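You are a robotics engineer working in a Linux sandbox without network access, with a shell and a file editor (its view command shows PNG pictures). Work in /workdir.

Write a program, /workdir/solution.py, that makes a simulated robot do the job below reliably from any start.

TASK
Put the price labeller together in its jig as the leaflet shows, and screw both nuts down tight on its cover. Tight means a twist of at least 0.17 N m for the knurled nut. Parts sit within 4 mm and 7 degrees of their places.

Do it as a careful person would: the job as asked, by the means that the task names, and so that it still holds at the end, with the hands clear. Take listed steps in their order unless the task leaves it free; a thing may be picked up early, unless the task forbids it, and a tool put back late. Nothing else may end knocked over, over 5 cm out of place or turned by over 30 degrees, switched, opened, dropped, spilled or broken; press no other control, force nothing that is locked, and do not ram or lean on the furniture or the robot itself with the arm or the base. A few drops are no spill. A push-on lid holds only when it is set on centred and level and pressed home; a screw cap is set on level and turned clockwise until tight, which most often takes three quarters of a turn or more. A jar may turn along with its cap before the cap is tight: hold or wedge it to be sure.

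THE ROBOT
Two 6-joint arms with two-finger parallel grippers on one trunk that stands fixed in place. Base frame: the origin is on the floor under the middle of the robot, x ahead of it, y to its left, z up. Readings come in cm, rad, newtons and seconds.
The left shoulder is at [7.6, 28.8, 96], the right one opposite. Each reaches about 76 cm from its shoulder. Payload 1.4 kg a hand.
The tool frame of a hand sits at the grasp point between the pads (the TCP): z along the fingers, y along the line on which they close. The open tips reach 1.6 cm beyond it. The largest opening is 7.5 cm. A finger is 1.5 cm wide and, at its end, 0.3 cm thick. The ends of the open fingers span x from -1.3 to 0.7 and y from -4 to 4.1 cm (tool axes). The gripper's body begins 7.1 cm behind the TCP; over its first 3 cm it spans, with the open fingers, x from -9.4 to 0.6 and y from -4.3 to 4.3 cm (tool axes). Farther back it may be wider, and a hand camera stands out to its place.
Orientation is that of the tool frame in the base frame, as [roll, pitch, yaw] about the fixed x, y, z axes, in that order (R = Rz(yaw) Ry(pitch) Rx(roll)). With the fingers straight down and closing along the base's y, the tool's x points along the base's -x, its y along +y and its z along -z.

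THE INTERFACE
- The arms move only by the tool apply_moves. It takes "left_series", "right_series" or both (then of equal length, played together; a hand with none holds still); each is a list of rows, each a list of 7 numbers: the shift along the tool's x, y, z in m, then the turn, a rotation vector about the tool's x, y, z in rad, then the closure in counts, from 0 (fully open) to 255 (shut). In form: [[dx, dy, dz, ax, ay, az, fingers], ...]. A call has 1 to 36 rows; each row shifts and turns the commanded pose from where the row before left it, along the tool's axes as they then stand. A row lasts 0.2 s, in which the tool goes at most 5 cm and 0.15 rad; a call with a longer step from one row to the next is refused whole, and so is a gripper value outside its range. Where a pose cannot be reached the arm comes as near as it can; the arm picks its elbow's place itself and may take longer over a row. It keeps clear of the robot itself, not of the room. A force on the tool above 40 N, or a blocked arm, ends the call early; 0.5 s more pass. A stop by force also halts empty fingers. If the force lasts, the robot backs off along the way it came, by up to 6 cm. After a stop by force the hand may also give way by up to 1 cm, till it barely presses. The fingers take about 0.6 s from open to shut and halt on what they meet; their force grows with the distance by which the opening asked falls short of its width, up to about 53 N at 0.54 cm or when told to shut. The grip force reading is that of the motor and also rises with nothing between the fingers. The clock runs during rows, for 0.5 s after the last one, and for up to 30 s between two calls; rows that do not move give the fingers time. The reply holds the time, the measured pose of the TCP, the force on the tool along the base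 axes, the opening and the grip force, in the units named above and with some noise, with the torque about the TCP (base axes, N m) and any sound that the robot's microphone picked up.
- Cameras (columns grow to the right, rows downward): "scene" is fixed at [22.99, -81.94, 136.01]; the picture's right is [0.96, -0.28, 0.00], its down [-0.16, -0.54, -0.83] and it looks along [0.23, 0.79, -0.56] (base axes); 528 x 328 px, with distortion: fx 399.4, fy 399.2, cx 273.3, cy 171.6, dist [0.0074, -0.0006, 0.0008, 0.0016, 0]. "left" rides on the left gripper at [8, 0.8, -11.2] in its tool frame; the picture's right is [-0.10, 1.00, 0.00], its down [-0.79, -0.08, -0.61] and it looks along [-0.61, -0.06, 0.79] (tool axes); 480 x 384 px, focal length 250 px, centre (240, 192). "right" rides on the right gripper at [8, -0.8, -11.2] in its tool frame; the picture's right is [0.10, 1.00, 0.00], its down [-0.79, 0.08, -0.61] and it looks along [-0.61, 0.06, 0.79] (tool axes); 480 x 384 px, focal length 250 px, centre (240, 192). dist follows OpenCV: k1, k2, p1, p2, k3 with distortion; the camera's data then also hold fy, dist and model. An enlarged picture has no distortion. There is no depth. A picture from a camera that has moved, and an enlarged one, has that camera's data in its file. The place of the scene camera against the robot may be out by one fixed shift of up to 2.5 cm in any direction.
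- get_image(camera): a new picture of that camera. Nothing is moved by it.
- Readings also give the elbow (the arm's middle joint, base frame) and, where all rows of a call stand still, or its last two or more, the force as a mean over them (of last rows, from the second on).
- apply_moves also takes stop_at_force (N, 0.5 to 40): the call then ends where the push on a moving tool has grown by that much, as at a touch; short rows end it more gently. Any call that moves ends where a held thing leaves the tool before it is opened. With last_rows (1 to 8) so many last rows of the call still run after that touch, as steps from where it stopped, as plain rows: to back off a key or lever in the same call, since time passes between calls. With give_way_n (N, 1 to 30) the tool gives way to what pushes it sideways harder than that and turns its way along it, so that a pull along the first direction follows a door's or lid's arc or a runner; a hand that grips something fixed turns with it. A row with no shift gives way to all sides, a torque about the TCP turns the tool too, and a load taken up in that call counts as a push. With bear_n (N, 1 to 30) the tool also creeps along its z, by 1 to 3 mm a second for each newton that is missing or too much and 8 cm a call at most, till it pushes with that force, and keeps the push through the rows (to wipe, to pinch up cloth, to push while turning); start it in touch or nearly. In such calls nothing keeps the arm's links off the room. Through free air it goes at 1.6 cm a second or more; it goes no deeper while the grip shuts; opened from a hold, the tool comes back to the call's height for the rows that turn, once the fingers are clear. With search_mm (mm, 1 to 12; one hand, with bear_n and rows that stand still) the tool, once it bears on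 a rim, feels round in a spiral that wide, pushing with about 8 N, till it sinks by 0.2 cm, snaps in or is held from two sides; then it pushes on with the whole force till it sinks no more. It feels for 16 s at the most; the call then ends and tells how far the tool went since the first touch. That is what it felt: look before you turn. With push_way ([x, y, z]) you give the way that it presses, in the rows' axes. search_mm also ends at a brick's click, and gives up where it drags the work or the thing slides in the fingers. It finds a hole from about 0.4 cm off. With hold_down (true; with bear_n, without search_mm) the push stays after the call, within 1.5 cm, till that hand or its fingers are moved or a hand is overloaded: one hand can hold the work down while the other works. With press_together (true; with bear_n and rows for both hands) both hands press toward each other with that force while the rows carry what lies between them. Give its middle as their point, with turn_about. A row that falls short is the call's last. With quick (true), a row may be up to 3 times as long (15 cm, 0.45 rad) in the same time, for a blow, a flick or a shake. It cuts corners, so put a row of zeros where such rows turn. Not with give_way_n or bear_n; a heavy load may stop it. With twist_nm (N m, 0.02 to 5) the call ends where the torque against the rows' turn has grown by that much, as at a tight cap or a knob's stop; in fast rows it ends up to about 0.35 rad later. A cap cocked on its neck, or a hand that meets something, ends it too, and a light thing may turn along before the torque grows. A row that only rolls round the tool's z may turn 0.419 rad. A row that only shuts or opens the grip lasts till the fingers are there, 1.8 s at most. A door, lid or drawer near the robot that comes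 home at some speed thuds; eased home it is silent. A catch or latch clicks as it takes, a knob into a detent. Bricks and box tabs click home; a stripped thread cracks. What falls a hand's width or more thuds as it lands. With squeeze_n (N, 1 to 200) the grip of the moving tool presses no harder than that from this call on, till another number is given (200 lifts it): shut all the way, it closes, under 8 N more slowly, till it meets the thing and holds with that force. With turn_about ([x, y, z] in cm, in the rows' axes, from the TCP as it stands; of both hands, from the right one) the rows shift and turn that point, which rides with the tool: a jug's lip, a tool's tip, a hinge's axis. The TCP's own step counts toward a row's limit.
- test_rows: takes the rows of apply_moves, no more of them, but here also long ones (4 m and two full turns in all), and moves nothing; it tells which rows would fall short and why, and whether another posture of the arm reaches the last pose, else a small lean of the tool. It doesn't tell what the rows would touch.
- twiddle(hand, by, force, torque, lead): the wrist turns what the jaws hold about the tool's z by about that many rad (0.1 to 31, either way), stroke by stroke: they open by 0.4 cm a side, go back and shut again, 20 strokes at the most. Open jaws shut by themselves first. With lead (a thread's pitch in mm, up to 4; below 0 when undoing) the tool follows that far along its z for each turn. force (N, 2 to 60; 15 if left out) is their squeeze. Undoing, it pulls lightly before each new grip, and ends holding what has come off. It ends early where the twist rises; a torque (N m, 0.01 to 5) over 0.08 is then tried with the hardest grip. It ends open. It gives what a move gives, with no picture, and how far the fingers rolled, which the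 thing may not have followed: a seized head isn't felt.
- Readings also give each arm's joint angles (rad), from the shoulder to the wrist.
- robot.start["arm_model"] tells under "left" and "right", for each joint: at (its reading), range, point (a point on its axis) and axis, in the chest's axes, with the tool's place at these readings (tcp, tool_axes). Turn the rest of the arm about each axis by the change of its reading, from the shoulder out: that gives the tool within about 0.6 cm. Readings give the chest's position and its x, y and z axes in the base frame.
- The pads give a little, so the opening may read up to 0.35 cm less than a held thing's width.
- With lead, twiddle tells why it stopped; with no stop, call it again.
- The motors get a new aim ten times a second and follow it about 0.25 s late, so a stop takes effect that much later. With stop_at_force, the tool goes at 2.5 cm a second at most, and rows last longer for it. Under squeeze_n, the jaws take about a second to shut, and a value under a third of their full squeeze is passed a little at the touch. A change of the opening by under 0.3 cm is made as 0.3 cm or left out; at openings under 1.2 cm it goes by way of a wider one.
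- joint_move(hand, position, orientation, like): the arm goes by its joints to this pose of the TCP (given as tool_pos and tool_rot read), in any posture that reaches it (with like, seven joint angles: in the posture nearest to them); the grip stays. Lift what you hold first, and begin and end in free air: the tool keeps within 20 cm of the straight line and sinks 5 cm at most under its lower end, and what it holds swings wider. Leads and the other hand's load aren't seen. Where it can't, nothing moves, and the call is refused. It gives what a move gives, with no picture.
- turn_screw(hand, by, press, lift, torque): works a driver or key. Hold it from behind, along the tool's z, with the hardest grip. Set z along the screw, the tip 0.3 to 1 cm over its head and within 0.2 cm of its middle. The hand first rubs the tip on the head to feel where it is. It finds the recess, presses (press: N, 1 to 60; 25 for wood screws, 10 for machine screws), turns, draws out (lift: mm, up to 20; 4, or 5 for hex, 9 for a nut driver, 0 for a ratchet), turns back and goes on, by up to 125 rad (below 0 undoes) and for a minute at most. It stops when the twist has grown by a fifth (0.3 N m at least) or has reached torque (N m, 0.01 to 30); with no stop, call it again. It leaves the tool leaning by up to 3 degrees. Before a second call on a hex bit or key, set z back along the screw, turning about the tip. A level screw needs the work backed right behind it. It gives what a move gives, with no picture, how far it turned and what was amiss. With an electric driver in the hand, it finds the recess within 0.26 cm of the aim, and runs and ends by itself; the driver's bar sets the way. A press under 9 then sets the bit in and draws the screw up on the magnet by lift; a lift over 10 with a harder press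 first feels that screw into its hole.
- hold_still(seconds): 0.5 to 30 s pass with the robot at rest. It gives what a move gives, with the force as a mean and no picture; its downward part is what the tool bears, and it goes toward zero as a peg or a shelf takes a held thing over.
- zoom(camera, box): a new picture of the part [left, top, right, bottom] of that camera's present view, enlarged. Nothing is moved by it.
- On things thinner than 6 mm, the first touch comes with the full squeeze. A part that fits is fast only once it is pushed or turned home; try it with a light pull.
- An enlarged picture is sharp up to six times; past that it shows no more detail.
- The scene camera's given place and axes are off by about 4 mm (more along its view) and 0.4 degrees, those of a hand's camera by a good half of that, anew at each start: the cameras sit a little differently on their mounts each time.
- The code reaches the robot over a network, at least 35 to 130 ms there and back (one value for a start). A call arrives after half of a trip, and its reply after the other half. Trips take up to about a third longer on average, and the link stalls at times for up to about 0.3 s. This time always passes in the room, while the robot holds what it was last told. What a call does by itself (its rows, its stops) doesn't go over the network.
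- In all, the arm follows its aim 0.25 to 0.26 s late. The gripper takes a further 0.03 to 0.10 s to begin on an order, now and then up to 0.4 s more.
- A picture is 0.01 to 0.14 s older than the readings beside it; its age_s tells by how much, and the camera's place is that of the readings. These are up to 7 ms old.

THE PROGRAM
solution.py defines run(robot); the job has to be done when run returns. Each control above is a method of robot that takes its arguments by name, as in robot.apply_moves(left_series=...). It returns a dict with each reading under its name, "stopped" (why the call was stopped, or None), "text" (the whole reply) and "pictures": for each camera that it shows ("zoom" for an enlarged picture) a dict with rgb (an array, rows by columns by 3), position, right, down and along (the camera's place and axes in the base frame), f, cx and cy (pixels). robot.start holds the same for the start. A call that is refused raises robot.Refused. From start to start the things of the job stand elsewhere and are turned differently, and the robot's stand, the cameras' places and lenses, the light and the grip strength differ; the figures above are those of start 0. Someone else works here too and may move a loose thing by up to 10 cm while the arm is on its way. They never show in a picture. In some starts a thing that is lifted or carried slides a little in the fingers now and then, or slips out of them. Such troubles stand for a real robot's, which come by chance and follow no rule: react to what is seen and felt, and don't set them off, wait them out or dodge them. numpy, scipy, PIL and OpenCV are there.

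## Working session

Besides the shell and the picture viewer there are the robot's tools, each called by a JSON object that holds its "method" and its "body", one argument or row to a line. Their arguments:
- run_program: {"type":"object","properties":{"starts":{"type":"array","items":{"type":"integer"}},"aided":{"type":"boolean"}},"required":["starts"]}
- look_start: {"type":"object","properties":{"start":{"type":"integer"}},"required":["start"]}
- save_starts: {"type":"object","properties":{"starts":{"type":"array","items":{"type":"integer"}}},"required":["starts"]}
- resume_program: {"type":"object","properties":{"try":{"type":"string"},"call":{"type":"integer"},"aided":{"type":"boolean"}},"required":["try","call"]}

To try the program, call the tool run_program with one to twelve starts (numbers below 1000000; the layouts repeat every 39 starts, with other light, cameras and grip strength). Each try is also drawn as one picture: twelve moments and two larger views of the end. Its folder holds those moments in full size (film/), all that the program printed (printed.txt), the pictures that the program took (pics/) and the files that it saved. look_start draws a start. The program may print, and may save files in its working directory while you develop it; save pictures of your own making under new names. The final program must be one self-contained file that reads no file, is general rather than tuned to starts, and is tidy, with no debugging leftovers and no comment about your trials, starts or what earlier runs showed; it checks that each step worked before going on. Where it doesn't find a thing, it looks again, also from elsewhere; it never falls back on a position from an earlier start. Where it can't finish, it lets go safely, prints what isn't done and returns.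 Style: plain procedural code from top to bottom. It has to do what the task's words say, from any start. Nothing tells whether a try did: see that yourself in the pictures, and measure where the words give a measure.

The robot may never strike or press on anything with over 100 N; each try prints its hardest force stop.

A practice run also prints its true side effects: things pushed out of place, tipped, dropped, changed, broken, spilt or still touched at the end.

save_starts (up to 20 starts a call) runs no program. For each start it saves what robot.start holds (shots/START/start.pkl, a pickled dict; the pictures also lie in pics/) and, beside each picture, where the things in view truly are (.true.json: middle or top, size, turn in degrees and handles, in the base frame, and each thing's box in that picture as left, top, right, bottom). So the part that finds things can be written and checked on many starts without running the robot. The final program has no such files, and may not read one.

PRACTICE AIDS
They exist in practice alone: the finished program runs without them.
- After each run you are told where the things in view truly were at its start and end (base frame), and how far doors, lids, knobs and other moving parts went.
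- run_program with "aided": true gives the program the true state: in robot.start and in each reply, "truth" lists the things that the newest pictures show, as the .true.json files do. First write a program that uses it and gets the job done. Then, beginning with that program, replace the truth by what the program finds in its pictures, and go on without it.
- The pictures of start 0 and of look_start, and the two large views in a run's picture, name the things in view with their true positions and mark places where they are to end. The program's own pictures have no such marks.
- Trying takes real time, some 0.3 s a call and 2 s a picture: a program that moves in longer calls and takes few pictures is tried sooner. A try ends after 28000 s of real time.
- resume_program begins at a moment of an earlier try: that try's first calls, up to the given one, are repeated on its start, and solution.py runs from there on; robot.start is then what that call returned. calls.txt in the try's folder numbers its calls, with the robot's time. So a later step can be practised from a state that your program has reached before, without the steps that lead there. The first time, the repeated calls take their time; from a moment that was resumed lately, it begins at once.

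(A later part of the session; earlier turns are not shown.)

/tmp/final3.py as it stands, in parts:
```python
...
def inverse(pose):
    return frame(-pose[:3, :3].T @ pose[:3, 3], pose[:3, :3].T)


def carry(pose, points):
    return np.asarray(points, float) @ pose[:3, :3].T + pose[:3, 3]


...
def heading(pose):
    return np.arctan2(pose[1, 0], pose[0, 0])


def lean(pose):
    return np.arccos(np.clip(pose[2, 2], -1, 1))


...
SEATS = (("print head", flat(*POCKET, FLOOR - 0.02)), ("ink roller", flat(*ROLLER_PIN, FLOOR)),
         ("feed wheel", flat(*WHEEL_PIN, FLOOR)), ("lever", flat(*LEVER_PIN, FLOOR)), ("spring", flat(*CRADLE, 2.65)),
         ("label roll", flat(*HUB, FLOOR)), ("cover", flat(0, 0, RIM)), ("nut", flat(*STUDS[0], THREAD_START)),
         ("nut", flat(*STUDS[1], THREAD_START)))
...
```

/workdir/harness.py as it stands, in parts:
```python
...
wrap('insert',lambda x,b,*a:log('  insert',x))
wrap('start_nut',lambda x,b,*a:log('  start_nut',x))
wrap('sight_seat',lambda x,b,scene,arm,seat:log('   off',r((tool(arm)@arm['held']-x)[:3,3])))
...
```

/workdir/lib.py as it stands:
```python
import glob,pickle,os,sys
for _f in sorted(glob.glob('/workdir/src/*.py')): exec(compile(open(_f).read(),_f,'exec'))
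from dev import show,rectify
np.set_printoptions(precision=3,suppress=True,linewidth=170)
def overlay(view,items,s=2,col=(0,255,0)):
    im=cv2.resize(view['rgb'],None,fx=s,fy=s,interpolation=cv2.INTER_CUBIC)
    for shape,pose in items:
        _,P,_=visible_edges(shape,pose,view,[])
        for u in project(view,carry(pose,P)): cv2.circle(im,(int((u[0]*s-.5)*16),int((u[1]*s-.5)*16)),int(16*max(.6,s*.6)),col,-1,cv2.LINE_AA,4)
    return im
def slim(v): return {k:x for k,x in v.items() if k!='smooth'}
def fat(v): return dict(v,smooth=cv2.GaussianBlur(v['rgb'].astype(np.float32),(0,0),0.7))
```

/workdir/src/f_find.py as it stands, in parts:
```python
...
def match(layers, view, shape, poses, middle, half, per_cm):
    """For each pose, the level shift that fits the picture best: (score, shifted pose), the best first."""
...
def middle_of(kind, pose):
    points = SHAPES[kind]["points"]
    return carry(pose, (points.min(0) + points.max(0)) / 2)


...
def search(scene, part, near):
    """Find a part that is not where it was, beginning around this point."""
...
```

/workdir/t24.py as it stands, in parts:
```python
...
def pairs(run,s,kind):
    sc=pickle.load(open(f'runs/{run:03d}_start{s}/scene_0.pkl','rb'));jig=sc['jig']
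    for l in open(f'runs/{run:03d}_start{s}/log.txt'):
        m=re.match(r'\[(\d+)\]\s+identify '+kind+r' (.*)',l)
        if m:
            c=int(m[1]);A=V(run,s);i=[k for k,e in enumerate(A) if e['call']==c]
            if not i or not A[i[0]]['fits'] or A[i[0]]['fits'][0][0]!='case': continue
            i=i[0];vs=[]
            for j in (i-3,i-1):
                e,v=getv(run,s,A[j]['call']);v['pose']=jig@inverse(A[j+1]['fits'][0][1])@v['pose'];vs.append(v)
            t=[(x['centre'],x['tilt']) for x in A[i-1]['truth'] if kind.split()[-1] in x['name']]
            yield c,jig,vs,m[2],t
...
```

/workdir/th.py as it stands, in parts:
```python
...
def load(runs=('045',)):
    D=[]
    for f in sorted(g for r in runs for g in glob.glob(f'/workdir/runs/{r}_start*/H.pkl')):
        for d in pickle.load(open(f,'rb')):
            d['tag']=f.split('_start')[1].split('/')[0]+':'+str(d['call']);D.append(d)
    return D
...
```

View /tmp/a.png

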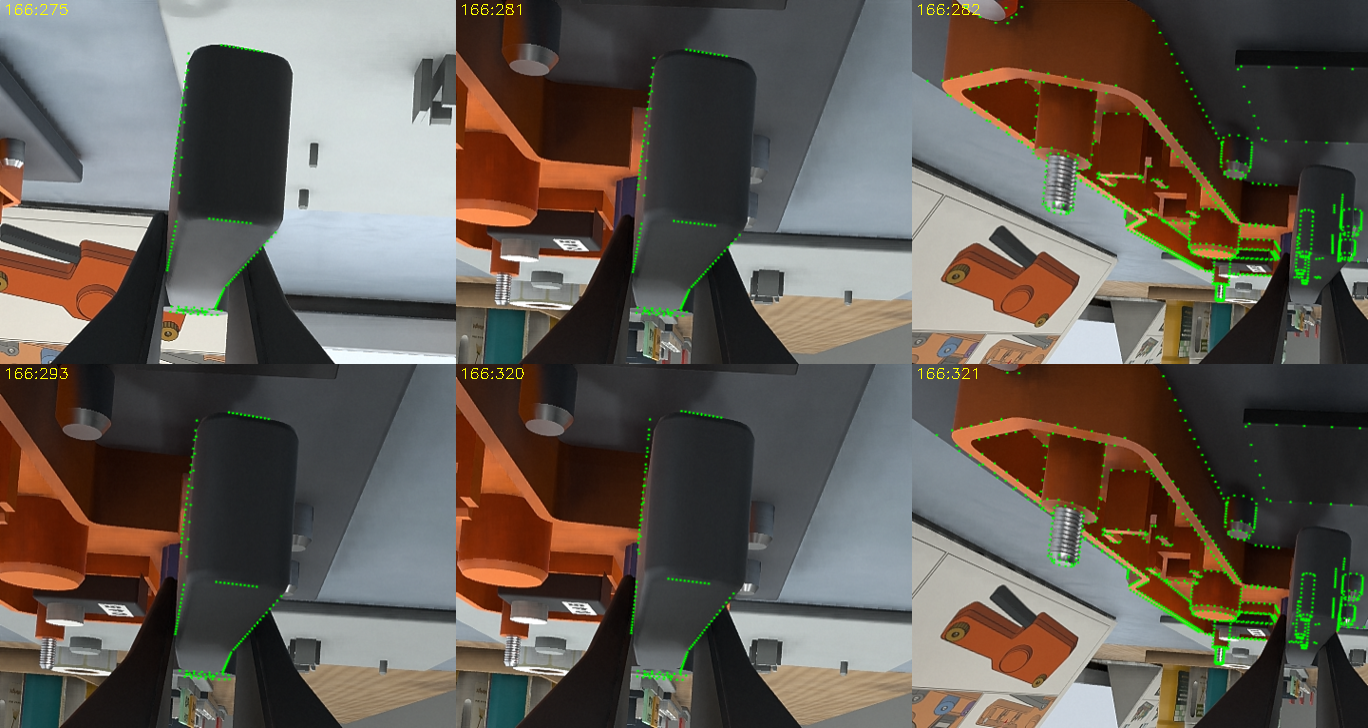

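```bash
cd /workdir; cat > t71.py <<'E'
import glob,re,pickle,numpy as np,sys
from lib import *
rows=[]
for d in sorted(glob.glob('runs/04[0-9]_*')+glob.glob('runs/05[0-9]_*')):
    try: L=open(d+'/log.txt').read().split('\n')
    except: continue
    cur=None
    for l in L:
        m=re.match(r'\[(\d+)\] PLAN (\w+) (\w+) cost ([\d.]+) pitch (-?\d+) open [\d.]+ (\w+)',l)
        if m: cur=dict(d=d[5:],call=int(m[1]),kind=m[2],arm=m[3],cost=float(m[4]),pitch=int(m[5]),seat=m[6]=='seat',hov=0,offs=[])
        elif cur and ' off (' in l: cur['offs'].append(int(l[1:l.index(']')]))
        elif cur and ' feel ' in l: cur['hov']+=1
        elif cur and (' insert ' in l or ' start_nut ' in l):
            cur['ok']='True' in l;rows.append(cur);cur=None
pickle.dump(rows,open('/tmp/ins.pkl','wb'))
for k in ('head','roller','wheel','lever','spring','roll','cover','nut'):
    R=[r for r in rows if r['kind']==k];print(k,len(R),'fail',sum(not r['ok'] for r in R))
    for lo,hi in((-30,-10),(-10,10),(10,30),(30,45),(45,70)):
        Q=[r for r in R if lo<=r['pitch']<hi]
        if Q: print('   ',lo,hi,len(Q),'fail',sum(not r['ok'] for r in Q),'feels %.1f'%np.mean([r['hov'] for r in Q]),'looks %.1f'%np.mean([len(r['offs']) for r in Q]))
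print([(r['d'],r['kind'],r['call'],r['pitch'],r['hov']) for r in rows if not r['ok']])
E
python t71.py; sed -n 15,283p src/g_plan.py
```

```text
head 45 fail 0
    -10 10 14 fail 0 feels 0.0 looks 2.1
    10 30 21 fail 0 feels 0.2 looks 2.8
    30 45 10 fail 0 feels 0.5 looks 3.5
roller 45 fail 0
    -10 10 26 fail 0 feels 0.0 looks 2.2
    10 30 16 fail 0 feels 0.2 looks 2.2
    30 45 2 fail 0 feels 0.0 looks 2.0
    45 70 1 fail 0 feels 1.0 looks 3.0
wheel 45 fail 0
    -10 10 17 fail 0 feels 0.0 looks 2.1
    10 30 15 fail 0 feels 0.1 looks 2.5
    30 45 4 fail 0 feels 0.0 looks 2.2
    45 70 9 fail 0 feels 0.2 looks 2.7
lever 49 fail 6
    -30 -10 1 fail 0 feels 0.0 looks 2.0
    -10 10 22 fail 1 feels 0.4 looks 2.8
    10 30 10 fail 0 feels 0.0 looks 2.6
    30 45 6 fail 1 feels 1.8 looks 5.5
    45 70 10 fail 4 feels 1.9 looks 5.3
spring 44 fail 0
    -10 10 1 fail 0 feels 1.0 looks 3.0
    10 30 40 fail 0 feels 1.1 looks 2.5
    30 45 3 fail 0 feels 1.0 looks 2.0
roll 43 fail 0
    -10 10 6 fail 0 feels 0.0 looks 2.2
    10 30 20 fail 0 feels 0.1 looks 2.2
    30 45 14 fail 0 feels 0.1 looks 2.4
    45 70 3 fail 0 feels 0.3 looks 2.0
cover 43 fail 0
    -10 10 16 fail 0 feels 0.2 looks 2.2
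    10 30 20 fail 0 feels 0.4 looks 2.8
    30 45 7 fail 0 feels 0.0 looks 2.0
nut 86 fail 0
    -10 10 19 fail 0 feels 0.5 looks 4.5
    10 30 42 fail 0 feels 0.6 looks 4.6
    30 45 24 fail 0 feels 0.9 looks 4.8
    45 70 1 fail 0 feels 0.0 looks 3.0
[('050_start73', 'lever', 277, 41, 4), ('051_start156', 'lever', 314, 5, 5), ('052_start166', 'lever', 264, 49, 4), ('052_start167', 'lever', 260, 55, 4), ('052_start167', 'lever', 331, 55, 4), ('052_start176', 'lever', 262, 46, 4)]
ALONG_LEVER = np.array([(-0.1, -4.2, 0), (0, 0, 0), (-0.05, 3.4, 0)])
PITCHES = np.radians(np.r_[-28:43:7, 46:62:3])
CARRY_HEIGHT = TABLE + 9.3


def tip_pose(pitch, tip):
    """The tool's pose with its fingers astride the origin and ending so high over it."""
    rotation = hand_turn(0, pitch)
    near, far = rotation @ (0.7, 0, 1.6), rotation @ (-0.45, 0, 1.6)
    return frame((-near[0] - np.clip(0.57 - 0.65 * pitch, 0, 0.9), 0, tip - min(near[2], far[2])), rotation)


def grasps(kind, pose):
    """Ways to hold the part from above as it lies: the tool's pose in the part's frame, the width held, a cost."""
    block, half = HANDLING[kind]["block"], HANDLING[kind]["half"]
    axes, found = np.eye(3), []
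    for k, up in [(k, sign * axes[k]) for k in range(3) for sign in (1, -1)]:
        if (pose @ block)[2, :3] @ up < 0.6 or half[k] > 3:
            continue
        standing = up[2] > 0
        spots = ALONG_LEVER if kind == "lever" and k == 0 else np.zeros((1, 3))
        closing = [sign * axes[j] for j in range(3) for sign in (1, -1) if j != k and half[j] < 3]
        if k == 2 and (kind in ROUND or kind == "cover"):
            closing = [axes[1]]
        for across, spot in itertools.product(closing, spots):
            hold = block @ frame(spot - half[k] * up, np.c_[np.cross(across, up), across, up])
            tips = HANDLING[kind]["tips"] if standing else {half[k] - 0.45: 0, half[k] - 0.28: 0.1}
            if not standing and (kind not in ROUND or k == 2 or across[2]):
                tips[2 * half[k] - 0.7] = 1.5
            for tip, cost in tips.items():
                found += [{"pose": hold @ tip_pose(pitch, tip), "width": 2 * abs(across @ half), "middle": hold[:3, 3],
                           "cost": cost} for pitch in PITCHES]
    return found


@functools.lru_cache(maxsize=None)
def symmetries(kind):
    """Moves of a part in its own frame that leave it as it was."""
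    if kind in ROUND:
        return [flat(0, 0, 0, yaw) for yaw in np.radians(np.arange(0, 360, 10))]
    if kind == "spring":
        return [spun(kind, (0, roll, 0)) @ flat(0, 0, 0, yaw)
                for roll in (0, 0.2, -0.2, 0.4, -0.4) for yaw in (0, np.pi)]
    return [np.eye(4)]


def on_boss(grasp):
    """The cover's round boss can be held from any side."""
    boss = HANDLING["cover"]["block"]
    return [dict(grasp, pose=boss @ flat(0, 0, 0, yaw) @ inverse(boss) @ grasp["pose"])
            for yaw in np.radians(np.arange(0, 360, 10))]


def lifted(pose):
    return shifted(pose, max(2.5, CARRY_HEIGHT - pose[2, 3]) * UP)


def strain(arm, pose):
    """How awkward a pose is for the arm, with the way up from it; infinite where it is out of reach."""
    if pose[2, 2] > -0.25 or not reachable(arm, pose, 0.06) or not reachable(arm, lifted(pose), 0.03):
        return np.inf
    angles = angles_for(arm, pose)
    mishaps = sum(np.linalg.norm(pose[:3, 3] - other[:3, 3]) < 2 and np.linalg.norm(pose[:3, :3] - other[:3, :3]) < 0.5
                  for other in arm["mishaps"])
    return (0.7 * abs(np.arcsin(pose[2, 0]) + 0.12) + abs(pose[2, 1]) + 0.1 * abs(angles[5]) + 0.2 * abs(angles[4])
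            + 1.2 * max(0.0, 1.05 - angles[2]) + 2 * max(0.0, 0.2 - slack(arm, angles)) + 0.6 * mishaps)


def way_in(pose):
    """The steepest direction in which a part slides between the fingers."""
    return unit(UP - pose[2, 1] * pose[:3, 1])


def crowding(things, pose, opening):
    """How tight it is for the hand at and over this pose; infinite where it would touch something."""
    hand = hand_shape(round(opening, 1))
    gap = room(things, hand, pose)
    for height in (1.2, 3.5, 7.0):
        if gap > 0.09:
            gap = min(gap, room(things, hand, shifted(pose, height * way_in(pose))))
    return 2.5 * max(0.0, 0.45 - gap) if gap > 0.09 else np.inf


def best_hold(arm, things, poses, grasp, margins, limit=np.inf):
    """Of the part's poses, the one at which this grasp costs least: (cost, pose, opening of the fingers)."""
    best = (limit, None, None)
    costs = [strain(arm, pose @ grasp["pose"]) for pose in poses]
    for k in np.argsort(costs):
        for rank, margin in enumerate(margins):
            if costs[k] + 0.5 * rank < best[0]:
                cost = costs[k] + 0.5 * rank + crowding(things, poses[k] @ grasp["pose"], grasp["width"] + margin)
                if cost < best[0]:
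                    best = (cost, poses[k], grasp["width"] + margin)
    return best if best[1] is not None else (np.inf, None, None)


def alike_poses(kind, pose):
    return [pose @ symmetry for symmetry in symmetries(kind)] if abs(pose[2, 2]) > 0.6 else [pose]


def holds_at(scene, part, pose, picking):
    """Every way for either arm to hold the part at this pose, the cheapest first."""
    kind = part["kind"]
    things = scene["things"] if picking else others(scene["things"], part)
    choices = grasps(kind, pose)
    if kind == "cover":
        choices = [turned for grasp in choices for turned in on_boss(grasp)]
    found, margins = [], (1.2, 0.7) if picking else (0.6,)
    for arm in scene["arms"]:
        for grasp in choices:
            cost, at, opening = best_hold(arm, things, alike_poses(kind, pose), grasp, margins)
            if at is not None:
                if kind == "spring" and not picking:
                    cost += 4 * max(0.0, -np.arcsin(grasp["pose"][2, 0]) - 0.3)
                found.append({"arm": arm, "grasp": grasp, "pose": at,
                              "opening": opening, "cost": cost + grasp["cost"]})
    return sorted(found, key=lambda hold: hold["cost"])


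def holds_askew(scene, part, angle):
    """Holds for a part that the hand cannot line up with: in closing, the fingers turn or roll it by this angle."""
    pose, rest, found = part["pose"], others(scene["things"], part), []
    turns = [(angle, 0), (-angle, 0)] + [(0, angle), (0, -angle)] * (angle < 0.4)
    for arm, grasp, (yaw, roll) in itertools.product(scene["arms"], grasps(part["kind"], pose), turns):
        vector = yaw * UP + roll * unit(np.cross((pose @ grasp["pose"])[:3, 1], UP))
        halfway, turned = (nudged(pose, np.r_[0, 0, 0, share * vector], carry(pose, grasp["middle"]))
                           for share in (0.5, 1))
        margins = [margin for margin in (2.0, 3.0, 4.0, 5.5) if grasp["width"] + margin <= 7.5]
        cost, at, opening = best_hold(arm, scene["things"], [turned], grasp, margins)
        lift = (0.3 + abs(roll)) * UP
        if at is not None and all(room(rest, part["shape"], shifted(way, lift)) > 0.2 for way in (halfway, turned)):
            found.append({"arm": arm, "grasp": grasp, "pose": at, "opening": opening, "cost": cost + grasp["cost"]})
    return sorted(found, key=lambda hold: hold["cost"])


def set_down_turns(kind, pose):
    """Orientations in which to put a part down so that it comes to lie better: (cost, as held, as it settles)."""
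    if lean(pose) < 0.9:
        return [(0.0, np.eye(3), np.eye(3))]
    axes = [unit(np.cross(pose[:3, 2], UP))]
    if lean(pose) > 2.2:
        axes = [sign * pose[:3, k] for k in ((1,) if size_of(kind) > 5 else (0, 1)) for sign in (1, -1)]
    turns = [(2.5, pose[:3, :3], pose[:3, :3])]
    for axis in axes:
        whole = lean(pose) if lean(pose) < 2.2 else lean(pose) - np.pi / 2
        turns += [(2 * short, turn(axis * (whole - short)) @ pose[:3, :3], turn(axis * whole) @ pose[:3, :3])
                  for short in (0.0, 0.15, 0.28, 0.4)]
    return turns


def laid(things, kind, spot, rotation, gap):
    """The pose in which a part turned this way hangs so far over the spot."""
    pose = frame(rotation=rotation)
    lowest = carry(pose, SHAPES[kind]["points"])[:, 2].min()
    return shifted(pose, np.r_[spot[:2] - middle_of(kind, pose)[:2], support(things, spot) + gap - lowest])


def free_spots(scene, part, arms, count):
    """Places with room for the part that suit these arms, some way apart."""
    things, size = others(scene["things"], part), min(size_of(part["kind"]), 4.0)
    spots = [carry(scene["jig"], (x, y, 0)) for x in np.arange(-20, 14, 2.0) for y in np.arange(-38, 39, 2.0)]
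    spots.sort(key=lambda spot: sum(abs(np.linalg.norm((spot - arm["base"])[:2]) - 38) for arm in arms)
               + 0.1 * np.linalg.norm(spot - part["pose"][:3, 3]))
    pad, chosen = box_shape(-size - 1, size + 1, -size - 1, size + 1, 0, 0.6), []
    for spot in spots:
        level = {support(things, corner) for corner in around(spot, size + 1)}
        if (len(level) == 1 and spot[0] > 25 and all(np.linalg.norm(spot - other) > 5 for other in chosen)
                and room(things, pad, flat(*spot[:2], level.pop() + 0.3)) > 0.2):
            chosen.append(spot)
            if len(chosen) == count:
                break
    return chosen


def varied(holds, count):
    """The cheapest holds, with no two of them nearly the same."""
    chosen = []
    for hold in holds:
        gaps = (difference(hold["grasp"]["pose"], other["grasp"]["pose"]) for other in chosen)
        if len(chosen) < count and all(np.linalg.norm(gap[3:]) > 0.2 or np.linalg.norm(gap[:3]) > 3 for gap in gaps):
            chosen.append(hold)
    return chosen


def plan_halfway(scene, part, picks, places):
    """The best way to put the part down where it can be taken better."""
    kind, things = part["kind"], others(scene["things"], part)
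    best = {"cost": np.inf}
    lying = lean(part["pose"]) > 0.9
    for first in scene["arms"]:
        takes = varied([hold for hold in picks if hold["arm"] is first], 32 if lying else 6)
        for second in scene["arms"]:
            gives = varied([hold for hold in places if hold["arm"] is second], 5)
            for spot in free_spots(scene, part, (first, second), 5) if takes and (gives or not places) else []:
                for yaw in np.radians([0] if kind in ROUND and not lying else np.arange(0, 360, 20)):
                    for extra, held, settled in set_down_turns(kind, part["pose"]):
                        down = laid(things, kind, spot, turn(yaw * UP) @ held, 0.1)
                        rest = laid(things, kind, spot, turn(yaw * UP) @ settled, 0)
                        best = cheaper_halfway(best, part, things, (down, rest, extra), takes, gives)
    return best


def cheaper_halfway(best, part, things, stop, takes, gives):
    """The plan by way of this stop if it beats the best one so far, else that one."""
    kind, (down, rest, extra) = part["kind"], stop
    least = gives[0]["cost"] if gives else 0.0
    if takes[0]["cost"] + extra + least >= best["cost"] or room(things, part["shape"], shifted(rest, 0.7 * UP)) < 0.6:
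        return best
    downs = alike_poses(kind, down) if lean(part["pose"]) < 0.9 else [shifted(down, k * UP) for k in (0, 0.5, 1)]
    first = (best["cost"] - extra - least, None, None)
    for hold in [hold for hold in takes if abs((down @ hold["grasp"]["pose"])[2, 1]) < 0.45]:
        cost, at, _ = best_hold(hold["arm"], things, downs, hold["grasp"], (0.8,), first[0] - hold["cost"])
        first = (cost + hold["cost"], hold, at) if at is not None else first
    if first[1] is None:
        return best
    second = 4.0
    for give in gives if lean(rest) < 0.9 else []:
        second = min(second, give["cost"] + best_hold(give["arm"], things, alike_poses(kind, upright(kind, rest)),
                                                      give["grasp"], (1.2,), second - give["cost"])[0])
    cost = first[0] + extra + second
    return dict(first[1], cost=cost, goal=first[2], seats=False) if cost < best["cost"] else best


def plan_handover(scene, part, picks, places):
    """The best way for one hand to hold the part out half turned, and for the other to put it down upright."""
    kind, best = part["kind"], {"cost": np.inf}
    poses = [flat(x, 0, TABLE + 13, yaw) @ frame(-middle_of(kind, np.eye(4))) @ spun(kind, (0, roll, 0))
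             for x in (32, 38) for yaw in np.radians(np.arange(0, 360, 15)) for roll in (-0.95, -0.65, 0.65, 0.95)]
    for giver, taker in (scene["arms"], scene["arms"][::-1]):
        takes = [(grasp, np.array([strain(taker, pose @ grasp["pose"]) for pose in poses]))
                 for grasp in grasps(kind, np.eye(4)) if not grasp["cost"]]
        for give in varied([hold for hold in picks if hold["arm"] is giver], 24):
            costs = give["cost"] + np.array([strain(giver, pose @ give["grasp"]["pose"]) for pose in poses])
            for grasp, more in takes:
                cost, pose, opening = np.min(costs + more), poses[np.argmin(costs + more)], grasp["width"] + 2.4
                if cost < best["cost"]:
                    hand = new_thing("hand", hand_shape(3.5), pose @ give["grasp"]["pose"], 0.3)
                    cost += crowding([hand], pose @ grasp["pose"], opening)
                if cost < best["cost"]:
                    second = {"arm": taker, "grasp": grasp, "opening": opening, "cost": 0.0}
                    best = dict(give, cost=cost, goal=pose, seats=False, then=second)
    if best["cost"] < np.inf:
        best["then"] = plan_halfway(scene, dict(part, pose=flat(*best["goal"][:3, 3])), [best["then"]], places)
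    return best if best["cost"] < np.inf and best["then"]["cost"] < np.inf else None


def plan(scene, part):
    """The best way to bring the part to its seat, or nearer to that. None if it cannot be taken."""
    picks = holds_at(scene, part, part["pose"], True)
    places = holds_at(scene, part, scene["jig"] @ part["seat"], False)
    for angle in (0.12, 0.25, 0.38, 0.5, 0.7, 0.9):
        picks = picks or holds_askew(scene, part, angle)
    if not picks:
        closer = others(scene["things"], scene["leaflet"]) + [dict(scene["leaflet"], berth=0.0)]
        picks = holds_at(dict(scene, things=closer), part, part["pose"], True)
    if part["kind"] == "lever" and 0.9 < lean(part["pose"]) < 2.2:
        handover = plan_handover(scene, part, picks, places)
        if handover is not None:
            return handover
    best = {"cost": np.inf}
    for source in picks:
        for place in places:
            same = source["arm"] is place["arm"] and np.allclose(source["grasp"]["pose"], place["grasp"]["pose"])
            if same and source["cost"] + place["cost"] < best["cost"]:
                best = dict(source, cost=source["cost"] + place["cost"], goal=place["pose"], seats=True)
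    if best["cost"] > 3.0 + 0.8 * part["stops"]:
        halfway = plan_halfway(scene, part, picks, places)
        best = halfway if halfway["cost"] + 0.3 + part["stops"] < best["cost"] else best
    return best if best["cost"] < np.inf else None
```

```bash
cd /workdir; cat > t72.py <<'E'
import pickle,numpy as np
from lib import *
rows=[r for r in pickle.load(open('/tmp/ins.pkl','rb')) if r['kind']=='lever']
for r in sorted(rows,key=lambda r:r['pitch']):
    try: V=pickle.load(open('runs/'+r['d']+'/V.pkl','rb'))
    except Exception: continue
    out=[]
    for c in r['offs'][1:3]:
        e=[e for e in V if e['call']==c][0];e0=[e for e in V if e['call']==c-1][0]
        T=e['truth'] or [];T0=e0['truth'] or []
        lv=[t for t in T+T0 if 'lever' in t['name']];cs=[t for t in T+T0 if t['name']=='labeller case']
        if not lv or not cs: continue
        d=np.array(lv[0]['centre'])-np.r_[cs[0]['centre'][:2],0]-(-3.75,-4.8,76.7)
        jig=e['fits'][0][1];lp=e0['fits'][0][1];q=inverse(jig)@lp;seat=SEATS[3][1]
        m=middle_of('lever',q)-middle_of('lever',seat)
        yaw=lv[0]['yaw']-cs[0]['yaw']-np.degrees(heading(q))
        tl=inverse(jig)@e['tool']
        out.append('err (%4.1f %4.1f %4.1f) yaw %4.1f tilt %d/%.0f'%(*(10*(d-m)),yaw,lv[0]['tilt'],np.degrees(lean(q))))
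    print(r['d'],r['arm'][0],r['pitch'],'ok' if r['ok'] else 'NO',r['hov'],'toolx_y %.1f'%tl[1,0],'|'.join(out))
E
python t72.py
```

```text
052_start168 l -21 ok 0 toolx_y -0.9 err (-0.4 -0.3  0.6) yaw  0.1 tilt 2/0
051_start34 r -7 ok 0 toolx_y 1.0 err ( 0.3  0.3  0.8) yaw  0.7 tilt 0/0
051_start156 r 5 NO 5 toolx_y -1.0 err (-1.3  1.7 -2.6) yaw  0.2 tilt 1/1|err (-1.6  2.1 -4.2) yaw  0.5 tilt 2/3
047_start60 r 7 ok 0 toolx_y -1.0 err ( 0.2  2.2 -2.0) yaw  0.3 tilt 1/0
047_start61 r 7 ok 1 toolx_y -1.0 err (-1.1  0.8 -1.6) yaw  0.2 tilt 1/0|err (-0.7  0.8 -1.3) yaw  0.1 tilt 1/0
047_start63 r 7 ok 0 toolx_y -1.0 err (-1.2  0.8 -1.2) yaw -0.4 tilt 1/1|err (-0.5  1.3 -1.8) yaw  0.3 tilt 1/0
047_start65 r 7 ok 2 toolx_y -1.0 err (-1.2  1.7 -5.4) yaw -0.3 tilt 1/1|err (-1.7  2.6 -4.9) yaw -0.2 tilt 1/3
047_start68 r 7 ok 0 toolx_y -1.0 err (-0.3  0.4 -0.6) yaw -0.8 tilt 1/1
047_start97 l 7 ok 0 toolx_y 1.0 err (-0.5 -0.5 -0.3) yaw  0.1 tilt 0/0
049_start36 r 7 ok 0 toolx_y -1.0 err (-0.5  0.9 -0.3) yaw  0.2 tilt 1/1|err (-1.1  0.7 -0.6) yaw  0.2 tilt 1/0
050_start114 r 7 ok 0 toolx_y -1.0 err (-1.3  0.9  0.3) yaw  0.2 tilt 1/0|err (-0.7  1.1 -0.6) yaw  0.3 tilt 0/1
050_start36 r 7 ok 0 toolx_y -1.0 err (-0.4  0.9 -0.1) yaw -0.0 tilt 1/1|err (-0.3  1.5  0.2) yaw  0.2 tilt 1/1
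050_start73 r 7 ok 0 toolx_y -1.0 err (-0.5  1.0 -0.2) yaw  0.1 tilt 1/0
050_start75 r 7 ok 0 toolx_y -1.0 err (-1.2  1.2 -2.2) yaw  0.1 tilt 1/1
051_start156 r 7 ok 0 toolx_y 1.0 err (-0.5 -0.3  0.1) yaw -0.0 tilt 0/0
051_start160 l 7 ok 0 toolx_y 1.0 err ( 0.1 -1.2  0.4) yaw  0.2 tilt 0/0
051_start161 r 7 ok 0 toolx_y -1.0 err (-0.7 -0.8  1.0) yaw  0.1 tilt 0/0
051_start164 r 7 ok 0 toolx_y -1.0 err (-1.2  1.8 -1.4) yaw -0.1 tilt 1/0
052_start167 r 7 ok 0 toolx_y -1.0 err (-1.4  1.0 -1.8) yaw  0.0 tilt 1/0
052_start170 r 7 ok 0 toolx_y -1.0 err ( 0.0  0.6  0.3) yaw  0.0 tilt 1/0
052_start175 l 7 ok 0 toolx_y 1.0 err (-0.1 -0.7  0.2) yaw -0.0 tilt 0/0
052_start177 r 7 ok 0 toolx_y -1.0 err (-1.4  1.8 -1.4) yaw -0.0 tilt 1/1|err (-1.4  1.0 -1.9) yaw  0.2 tilt 1/1
050_start34 r 14 ok 0 toolx_y -1.0 err (-1.0 -0.7 -0.8) yaw  0.2 tilt 1/2|err (-0.2  0.0 -0.6) yaw  0.4 tilt 2/1
051_start112 r 14 ok 0 toolx_y -1.0 err (-0.7 -1.0  0.2) yaw  0.1 tilt 1/2|err (-0.4 -1.5 -0.7) yaw -0.0 tilt 3/0
051_start158 r 14 ok 0 toolx_y -1.0 err (-0.1  0.9 -1.1) yaw -0.7 tilt 2/3|err (-0.6  0.7 -1.0) yaw -0.0 tilt 0/0
047_start64 r 21 ok 0 toolx_y -0.9 err (-0.5  0.4 -0.9) yaw  0.3 tilt 2/0
047_start66 l 21 ok 0 toolx_y 0.9 err (-0.5 -0.9 -0.6) yaw -0.1 tilt 0/0
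052_start171 l 21 ok 0 toolx_y 0.9 err (-0.5 -1.6 -0.3) yaw  0.9 tilt 1/1
052_start173 l 21 ok 0 toolx_y 0.9 err ( 0.3 -0.7  0.1) yaw  0.3 tilt 0/0
051_start157 l 28 ok 0 toolx_y 0.9 err (-1.0 -1.2 -2.2) yaw -0.1 tilt 1/2|err ( 0.1 -1.5 -0.7) yaw  0.3 tilt 2/2
051_start159 l 28 ok 0 toolx_y 0.9 err (-0.8 -0.9 -0.1) yaw  0.1 tilt 0/1|err (-1.0 -1.5 -0.6) yaw  0.0 tilt 0/0
051_start162 l 28 ok 0 toolx_y 0.9 err (-0.7 -0.9 -0.0) yaw -0.0 tilt 0/0|err (-0.4 -0.1 -0.5) yaw -0.1 tilt 0/0
047_start62 l 35 ok 1 toolx_y 0.8 err (-0.9 -2.1 -1.0) yaw  0.0 tilt 1/1|err (-1.2 -1.4 -0.6) yaw  0.1 tilt 0/0
050_start112 r 35 ok 1 toolx_y -0.8 err (-0.9  4.0 -1.7) yaw  0.4 tilt 1/0|err (-0.5  4.1 -2.3) yaw -0.4 tilt 8/7
052_start172 l 35 ok 2 toolx_y 0.8 err (-0.7 -0.7 -3.0) yaw -0.2 tilt 3/0|err (-0.6 -1.8 -1.8) yaw  0.3 tilt 3/1
050_start73 r 41 NO 4 toolx_y -0.6 err (-0.6  2.3 -0.8) yaw -1.0 tilt 1/0|err (-0.3  2.1  0.1) yaw -0.9 tilt 1/0
047_start59 r 42 ok 1 toolx_y -0.8 err (-1.0  2.6 -1.0) yaw -0.2 tilt 0/1|err (-1.1  2.2 -1.3) yaw -0.1 tilt 1/1
051_start163 l 43 ok 2 toolx_y 0.8 err (-0.7 -1.0 -0.4) yaw  0.3 tilt 0/0|err (-0.8 -0.6 -2.0) yaw -0.3 tilt 1/3
052_start169 l 46 ok 1 toolx_y 0.7 err (-0.4 -0.9  0.0) yaw  0.1 tilt 1/0|err ( 0.1 -1.7  0.1) yaw  0.2 tilt 0/0
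052_start176 r 46 NO 4 toolx_y -0.7 err (-0.6  1.6 -1.0) yaw -0.1 tilt 0/0|err (-1.3  2.3 -1.0) yaw -0.0 tilt 1/0
052_start176 r 46 ok 0 toolx_y -0.7 err (-0.5  1.4 -0.3) yaw  0.0 tilt 0/0
047_start88 r 49 ok 1 toolx_y -0.7 err (-0.3  0.5  0.3) yaw -0.0 tilt 1/0|err (-0.8  1.0 -0.5) yaw  0.0 tilt 0/0
051_start165 l 49 ok 0 toolx_y 0.7 err (-0.4 -2.0  0.8) yaw  1.0 tilt 0/0
052_start166 r 49 NO 4 toolx_y -0.7 err (-0.1  2.7 -0.8) yaw -0.3 tilt 1/1|err (-1.2  2.4 -0.9) yaw -0.0 tilt 0/0
052_start174 l 51 ok 1 toolx_y 0.6 err ( 0.2 -1.3  0.2) yaw  1.0 tilt 1/0|err ( 0.3 -1.6  0.5) yaw  0.9 tilt 0/0
047_start67 l 52 ok 0 toolx_y 0.7 err (-0.0 -1.0 -0.1) yaw -0.2 tilt 0/0
052_start167 r 55 NO 4 toolx_y -0.6 err (-1.0  4.1 -1.1) yaw -0.1 tilt 0/0|err (-0.5  3.6 -1.0) yaw  0.4 tilt 1/0
052_start167 r 55 NO 4 toolx_y -0.5 err (-0.2  4.5 -3.9) yaw -0.9 tilt 5/0|err (-0.7  4.2 -3.5) yaw -1.6 tilt 5/0
```

```bash
cd /workdir; cat > t73.py <<'E'
import pickle,numpy as np,re
from lib import *
rows=[r for r in pickle.load(open('/tmp/ins.pkl','rb')) if r['kind']=='lever']
D=[]
for r in sorted(rows,key=lambda r:r['pitch']):
    try: V=pickle.load(open('runs/'+r['d']+'/V.pkl','rb'))
    except Exception: continue
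    c=r['offs'][1]
    e=[e for e in V if e['call']==c][0];e0=[e for e in V if e['call']==c-1][0]
    T=e['truth'] or [];T0=e0['truth'] or []
    lv=[t for t in T+T0 if 'lever' in t['name']];cs=[t for t in T+T0 if t['name']=='labeller case']
    if not lv or not cs: continue
    d=np.array(lv[0]['centre'])-np.r_[cs[0]['centre'][:2],0]-(-3.75,-4.8,76.7)
    jig=e['fits'][0][1];jig0=e['fits'][0][3];lp=e0['fits'][0][1];q=inverse(jig)@lp;seat=SEATS[3][1]
    m=middle_of('lever',q)-middle_of('lever',seat);tl=inverse(jig)@e['tool']
    p=e['tool'][:3,3];js=carry(jig@inverse(jig0),p)-p
    L=[l for l in open('runs/'+r['d']+'/log.txt') if r['call']<int((re.match(r'\[(\d+)\]',l) or [0,0])[1])<=c and 'sight lever' in l]
    first=re.search(r'\(.*?\)',L[0])[0]
    rest=sum(np.array(eval(re.search(r'\(.*?\)',l)[0])) for l in L[1:] if 'NONE' not in l)
    sgn=-np.sign(tl[1,0]);err=10*(d-m)
    if r['pitch']>20 or abs(err[1])>1.5: print(r['d'],r['arm'][0],r['pitch'],'ok' if r['ok'] else 'NO','err',np.round(err,1),'jig',np.round(10*js,1),'pick',first,'load',np.round(rest,1))
    D.append(dict(r=r,e=e,e0=e0,d=d,sgn=sgn))
pickle.dump(D,open('/tmp/lev.pkl','wb'))
E
python t73.py; sed -n 1,154p src/c_fit.py
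```

```text
051_start156 r 5 NO err [-1.3  1.7 -2.6] jig [ 0.3 -0.8 -0.2] pick (2.6,0.4,-0.1) load [ 1.3 -1.1  0.2]
047_start60 r 7 ok err [ 0.2  2.2 -2. ] jig [ 1.2 -0.4 -0.2] pick (0.4,1.2,0.6) load [ 0.6 -1.1 -1.4]
047_start65 r 7 ok err [-1.2  1.7 -5.4] jig [-0.9  1.9 -0.4] pick (0.0,0.6,-1.5) load [-1.2 -1.4 -1.5]
051_start164 r 7 ok err [-1.2  1.8 -1.4] jig [-0.  -1.8 -0.3] pick (-1.3,-0.6,0.6) load [ 0.1 -1.  -0.8]
052_start177 r 7 ok err [-1.4  1.8 -1.4] jig [ 0.2 -0.1 -0.1] pick (-1.8,0.3,1.1) load [ 0.7 -1.2 -1.2]
047_start64 r 21 ok err [-0.5  0.4 -0.9] jig [-1.5  1.7 -0.8] pick (-2.3,1.4,0.5) load [-0.6 -0.8 -1.2]
047_start66 l 21 ok err [-0.5 -0.9 -0.6] jig [-0.2 -0.4  0. ] pick (0.6,-0.1,0.5) load [ 0.4  0.5 -0.8]
052_start171 l 21 ok err [-0.5 -1.6 -0.3] jig [-0.7 -0.8  0.3] pick (1.5,0.7,0.3) load [-0.3  0.7  0.1]
052_start173 l 21 ok err [ 0.3 -0.7  0.1] jig [-1.3 -3.   0.5] pick (0.3,0.6,-0.7) load [1.3 0.6 0.9]
051_start157 l 28 ok err [-1.  -1.2 -2.2] jig [ 0.2 -0.8 -0.1] pick (0.8,0.9,-0.4) load [-0.6  0.8 -1.4]
051_start159 l 28 ok err [-0.8 -0.9 -0.1] jig [-1.6 -0.5 -0.3] pick (0.6,-0.6,-0.5) load [ 0.7  0.6 -1.2]
051_start162 l 28 ok err [-0.7 -0.9 -0. ] jig [-0.9 -1.2  0.3] pick (0.1,-1.2,0.0) load [-0.7  0.5 -0.9]
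047_start62 l 35 ok err [-0.9 -2.1 -1. ] jig [ 0.2 -0.3  0.4] pick (0.9,0.8,-0.6) load [-0.1  0.5 -0.5]
050_start112 r 35 ok err [-0.9  4.  -1.7] jig [0.2 0.5 0.8] pick (-0.5,-1.9,1.6) load [ 1.5 -1.3 -2.3]
052_start172 l 35 ok err [-0.7 -0.7 -3. ] jig [-1.8 -1.4 -1. ] pick (-0.1,-0.5,-0.1) load [ 0.9  0.9 -1.3]
050_start73 r 41 NO err [-0.6  2.3 -0.8] jig [0.6 0.7 1.2] pick (-3.2,-0.1,0.8) load [-1.3 -1.3 -4.2]
047_start59 r 42 ok err [-1.   2.6 -1. ] jig [-0.3  0.9  0.8] pick (-1.8,-1.8,-3.7) load [-1.1 -0.8  1.7]
051_start163 l 43 ok err [-0.7 -1.  -0.4] jig [-0.6 -0.9  0.1] pick (-1.8,-0.2,-0.5) load [1.7 0.4 2.3]
052_start169 l 46 ok err [-0.4 -0.9  0. ] jig [-2.  -2.1 -0.1] pick (-2.2,0.3,-0.6) load [-0.2  0.7 -1.4]
052_start176 r 46 NO err [-0.6  1.6 -1. ] jig [0.4 1.1 0.5] pick (-0.8,-0.1,1.0) load [-0.8 -0.9 -1.9]
052_start176 r 46 ok err [-0.5  1.4 -0.3] jig [ 0.5 -1.4  0.3] pick (-0.8,-0.3,0.7) load [-0.9 -0.7 -2.3]
047_start88 r 49 ok err [-0.3  0.5  0.3] jig [-0.4  0.9 -0.2] pick (-1.8,2.0,1.3) load [-0.5 -1.  -2.3]
051_start165 l 49 ok err [-0.4 -2.   0.8] jig [0.7 1.3 0.1] pick (-1.9,-0.1,-0.6) load [-1.6  0.5  1. ]
052_start166 r 49 NO err [-0.1  2.7 -0.8] jig [-1.4  3.2 -0.1] pick (-2.1,-0.0,2.5) load [-0.1 -0.8  0.7]
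052_start174 l 51 ok err [ 0.2 -1.3  0.2] jig [-1.2 -1.3  0.7] pick (-2.0,-0.3,-0.6) load [-3.3  0.1 -1.3]
047_start67 l 52 ok err [-0.  -1.  -0.1] jig [ 0.8  1.3 -0.3] pick (-0.8,-1.9,-1.8) load [-0.8  0.9 -2. ]
052_start167 r 55 NO err [-1.   4.1 -1.1] jig [-0.   0.8  0.7] pick (-1.1,-2.7,0.8) load [ 0.6 -1.1  1. ]
052_start167 r 55 NO err [-0.2  4.5 -3.9] jig [0.5 0.4 0.5] pick (-3.7,-2.8,1.1) load [ 8.1 -1.5  4.7]

# ---------------------------------------------------------------- fitting a shape to pictures

def project(view, points):
    seen = carry(inverse(view["pose"]), points)
    return seen[..., :2] / np.maximum(seen[..., 2:], 1e-3) * view["f"] + view["centre"]


def sample(image, pixels):
    pixels = (pixels - 0.5).astype(np.float32)
    return cv2.remap(image, pixels[..., 0], pixels[..., 1], cv2.INTER_LINEAR, borderMode=cv2.BORDER_REPLICATE)


def in_picture(view, pixels, border=0):
    height, width = view["rgb"].shape[:2]
    return np.all((pixels > border) & (pixels < (width - border, height - border)), axis=-1)


def rod_outline(radius, half, height, eye):
    """The contour of a rod that lies along y."""
    away, towards = np.hypot(eye[0], eye[2] - height), np.arctan2(eye[2] - height, eye[0])
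    graze = np.arccos(min(1.0, radius / away))
    marks = [(towards + side * graze, y, 0) for side in (-1, 1) for y in np.linspace(0.2 - half, half - 0.2, 18)]
    for end in (-half, half):
        facing = (eye[1] - end) * end > 0
        marks += [(towards + facing * np.pi + angle, end, 1) for angle in np.linspace(-1.1, 1.1, 14)]
    angle, y, across = np.transpose(marks)
    return (np.c_[radius * np.cos(angle), y, height + radius * np.sin(angle)],
            np.c_[-across * np.sin(angle), 1 - across, across * np.cos(angle)])


def outline(shape, eye):
    """The shape's edges and the contours of its round parts, in its own frame."""
    if "rod" in shape:
        return rod_outline(*shape["rod"], eye)
    points, tangents = [shape["points"]], [shape["tangents"]]
    for x, y, radius, low, high in shape["barrels"]:
        away = np.hypot(eye[0] - x, eye[1] - y)
        towards = np.arctan2(eye[1] - y, eye[0] - x)
        for side in (-1, 1):
            angle = towards + side * np.arccos(min(1.0, radius / away))
            z = np.linspace(low, high, 10)[1:-1]
            points.append(np.c_[0 * z + x + radius * np.cos(angle), 0 * z + y + radius * np.sin(angle), z])
            tangents.append(np.tile(UP, (len(z), 1)))
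    return np.vstack(points), np.vstack(tangents)


def visible_edges(shape, pose, view, blockers):
    eye = view["pose"][:3, 3]
    own_eye = carry(inverse(pose), eye)
    points, tangents = outline(shape, own_eye)
    world = carry(pose, points)
    keep = np.flatnonzero(in_picture(view, project(view, world), 4) & ((world - eye) @ view["pose"][:3, 2] > 2))
    keep = keep[~hidden(points[keep], own_eye, [] if "rod" in shape else shape["solids"])]
    keep = keep[~hidden(world[keep], eye, view["blockers"] + list(blockers), grow=0.08)]
    return keep, points[keep], tangents[keep]


def edge_strength(view, pixels, normals, reach):
    """How strong an edge is at each offset along each normal, from 0 to 1."""
    offsets = np.arange(-reach - 1, reach + 2)
    across = pixels[:, None] + offsets[None, :, None] * normals[:, None]
    along = np.c_[-normals[:, 1], normals[:, 0]][:, None]
    profiles = sum(sample(view["smooth"], across + k * along) for k in (-2, -1, 0, 1, 2)) / 5
    change = np.linalg.norm(profiles[:, 2:] - profiles[:, :-2], axis=2)
    return change / (change + 0.12 * profiles[:, 1:-1].max(2) + 6)


def edge_terms(view, pose, points, tangents, pivot):
    """Pixels and normals of edge points, and how a step of the pose moves them along these normals."""
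    world = carry(pose, points)
    pixels = project(view, world)
    along = unit(project(view, world + 0.01 * tangents @ pose[:3, :3].T) - pixels)
    normals = np.c_[-along[:, 1], along[:, 0]]
    seen = carry(inverse(view["pose"]), world)
    slope = np.c_[normals, -np.sum(normals * seen[:, :2], 1) / seen[:, 2]] * view["f"] / seen[:, 2:]
    slope = slope @ view["pose"][:3, :3].T
    return pixels, normals, np.c_[slope, np.cross(world - pivot, slope)]


def nearest_edges(strength, width):
    """Offset and strength of the likeliest edge on each profile."""
    reach = strength.shape[1] // 2
    offsets = np.arange(-reach, reach + 1)
    peaks = np.zeros_like(strength)
    inner = strength[:, 1:-1]
    peaks[:, 1:-1] = inner * (inner >= strength[:, :-2]) * (inner > strength[:, 2:]) * (inner > 0.17)
    best = np.clip(np.argmax(peaks * np.exp(-0.5 * (offsets / width) ** 2), 1), 1, 2 * reach - 1)
    rows = np.arange(len(best))
    before, at, after = (s / (1 - s) for s in (strength[rows, best + k] for k in (-1, 0, 1)))
    return offsets[best] + 0.5 * (before - after) / np.minimum(before - 2 * at + after, -1e-6), peaks[rows, best]


def coarse_step(terms, information, reach):
    """The step of the pose that lays most edge points on edges, by an annealed random search."""
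    random = np.random.default_rng(0)
    mean, spread = np.zeros(6), np.linalg.inv(information)
    for blur in (0.3, 0.2, 0.14, 0.1, 0.07, 0.05):
        steps = mean + random.standard_normal((500, 6)) @ np.linalg.cholesky(spread).T
        score = np.zeros(len(steps))
        for strength, slope in terms:
            half = strength.shape[1] // 2
            soft = ndimage.maximum_filter1d(strength, 1 + 2 * int(0.5 * blur * half * min(1, 0.8 / reach)), axis=1)
            soft = ndimage.gaussian_filter1d(soft, max(0.5, 0.4 * blur * half * min(1, 0.8 / reach)), axis=1)
            soft[:, [0, -1]] = np.median(soft)
            index = np.clip(np.rint(slope @ steps.T).astype(int) + half, 0, 2 * half)
            score += np.take_along_axis(soft, index, 1).sum(0)
        best = steps[np.argsort(-score)[:30]]
        mean, spread = best.mean(0), 1.3 * np.cov(best.T) + 0.03 * spread
    return best[0]


def fit_shape(shape, pose, views, spread, reach=0.5, pivot=None, blockers=(), axes=np.eye(3)):
    """Move the shape onto the edges in the views.

    The spread is the uncertainty of the given pose: three shifts and three turns about the pivot, along the
    given axes. Gives the pose, the share of its visible edges that the views bear out, and their number.
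    """
    start = pose
    pivot = pose[:3, 3] if pivot is None else pivot
    both = np.kron(np.eye(2), axes)
    information = both @ np.diag(1 / np.square(spread)) @ both.T
    widths = [width for width in (reach, reach / 2.5) if width > 0.2] + [0.15, 0.1, 0.05, 0.03]
    for width in widths:
        if width >= 0.1:
            edges = [(view, *visible_edges(shape, pose, view, blockers)[1:]) for view in views]
            edges = [entry for entry in edges if len(entry[1]) > 3]
            if not edges:
                return pose, 0.0, 0
        terms, slopes, offsets, strengths, scales = [], [], [], [], []
        for view, points, tangents in edges:
            pixels, normals, slope = edge_terms(view, pose, points, tangents, pivot)
            per_cm = np.median(np.linalg.norm(slope[:, :3], axis=1))
            soft = max(max(width, shape["rough"]) * per_cm, 1.2)
            strength = edge_strength(view, pixels, normals, int(soft if width > 0.2 else 2 * soft) + 2)
            offset, peak = nearest_edges(strength, soft)
            terms.append((strength, slope))
            slopes.append(slope)
            offsets.append(offset)
            strengths.append(peak)
            scales.append(np.full(len(offset), max(0.4 * soft, 0.6)))
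        if width > 0.2:
            pose = nudged(pose, coarse_step(terms, information * (reach / width) ** 2, width), pivot)
            continue
        slope, offset, peak, scale = (np.concatenate(part) for part in (slopes, offsets, strengths, scales))
        moved = np.r_[carry(pose @ inverse(start), pivot) - pivot, difference(pose, start)[3:]]
        step = np.zeros(6)
        for _ in range(5):
            weight = peak / (1 + ((offset - slope @ step) / scale) ** 2) ** 2 / (2 * scale) ** 2
            step = np.linalg.solve((slope.T * weight) @ slope + information,
                                   (slope.T * weight) @ offset - information @ moved)
        pose = nudged(pose, step, pivot)
    return pose, np.mean((np.abs(offset - slope @ step) < 2 * scale) & (peak > 0.25)), len(offset)
```

```bash
cd /workdir; export OMP_NUM_THREADS=1 OPENBLAS_NUM_THREADS=1; python - <<'E'
import pickle
D=pickle.load(open('/tmp/lev.pkl','rb'))
for d in D:
    if d['r']['d'][-3:] in('177','164','167','175','112','169'): print(d['r']['d'],d['r']['pitch'],d['e0']['call'],d['r']['call'])
E
grep -E "sight lever|PLAN lever" runs/052_start167/log.txt | cut -c1-100 | head -8;  grep -E "sight lever|PLAN lever" runs/052_start177/log.txt | cut -c1-100 | head -5
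```

```text
051_start164 7 273 257
052_start167 7 461 443
052_start175 7 276 260
052_start177 7 314 299
051_start112 14 298 282
050_start112 35 308 292
052_start169 46 300 285
052_start167 55 276 260
052_start167 55 349 331
[260] PLAN lever right cost 1.9 pitch 55 open 2.3 seat q (1.3,1.4,0.7,0.1,-0.0,0.0) (0.4,0.7,2.0,-0.
[265]    sight lever 0.65 (-1.1,-2.7,0.8) deg(0.5,0.1,0.4)
[270]    sight lever 0.86 (0.8,-0.6,-1.2) deg(0.0,0.3,-0.3)
[273]    sight lever 0.87 (-0.1,-0.4,2.0) deg(-0.7,-0.2,0.0)
[276]    sight lever 0.96 (-0.1,-0.1,0.2) deg(-0.1,-0.0,0.3)
[285]    sight lever 0.93 (-0.0,-0.1,0.3) deg(-0.2,0.0,0.4)
[288]    sight lever 0.96 (0.1,-0.0,-0.1) deg(-0.0,0.0,0.1)
[297]    sight lever 0.97 (-0.0,-0.0,0.2) deg(-0.2,0.0,0.2)
[299] PLAN lever right cost 0.2 pitch 7 open 2.3 seat q (0.8,0.8,1.5,0.7,0.0,0.3) (0.3,1.0,1.1,1.0,0
[303]    sight lever 0.74 (-1.8,0.3,1.1) deg(0.2,0.6,0.2)
[308]    sight lever 0.71 (0.0,-0.4,-0.7) deg(0.3,0.7,0.0)
[311]    sight lever 0.77 (0.2,-0.6,-0.1) deg(-0.4,0.0,-0.1)
[314]    sight lever 0.72 (0.5,-0.2,-0.4) deg(-0.4,-0.0,0.3)
```

```bash
cd /workdir; export OMP_NUM_THREADS=1 OPENBLAS_NUM_THREADS=1; python vv.py -s 1.4 52:177:314 52:167:276 52:175:276 52:169:300
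```

```text
(no output)
```

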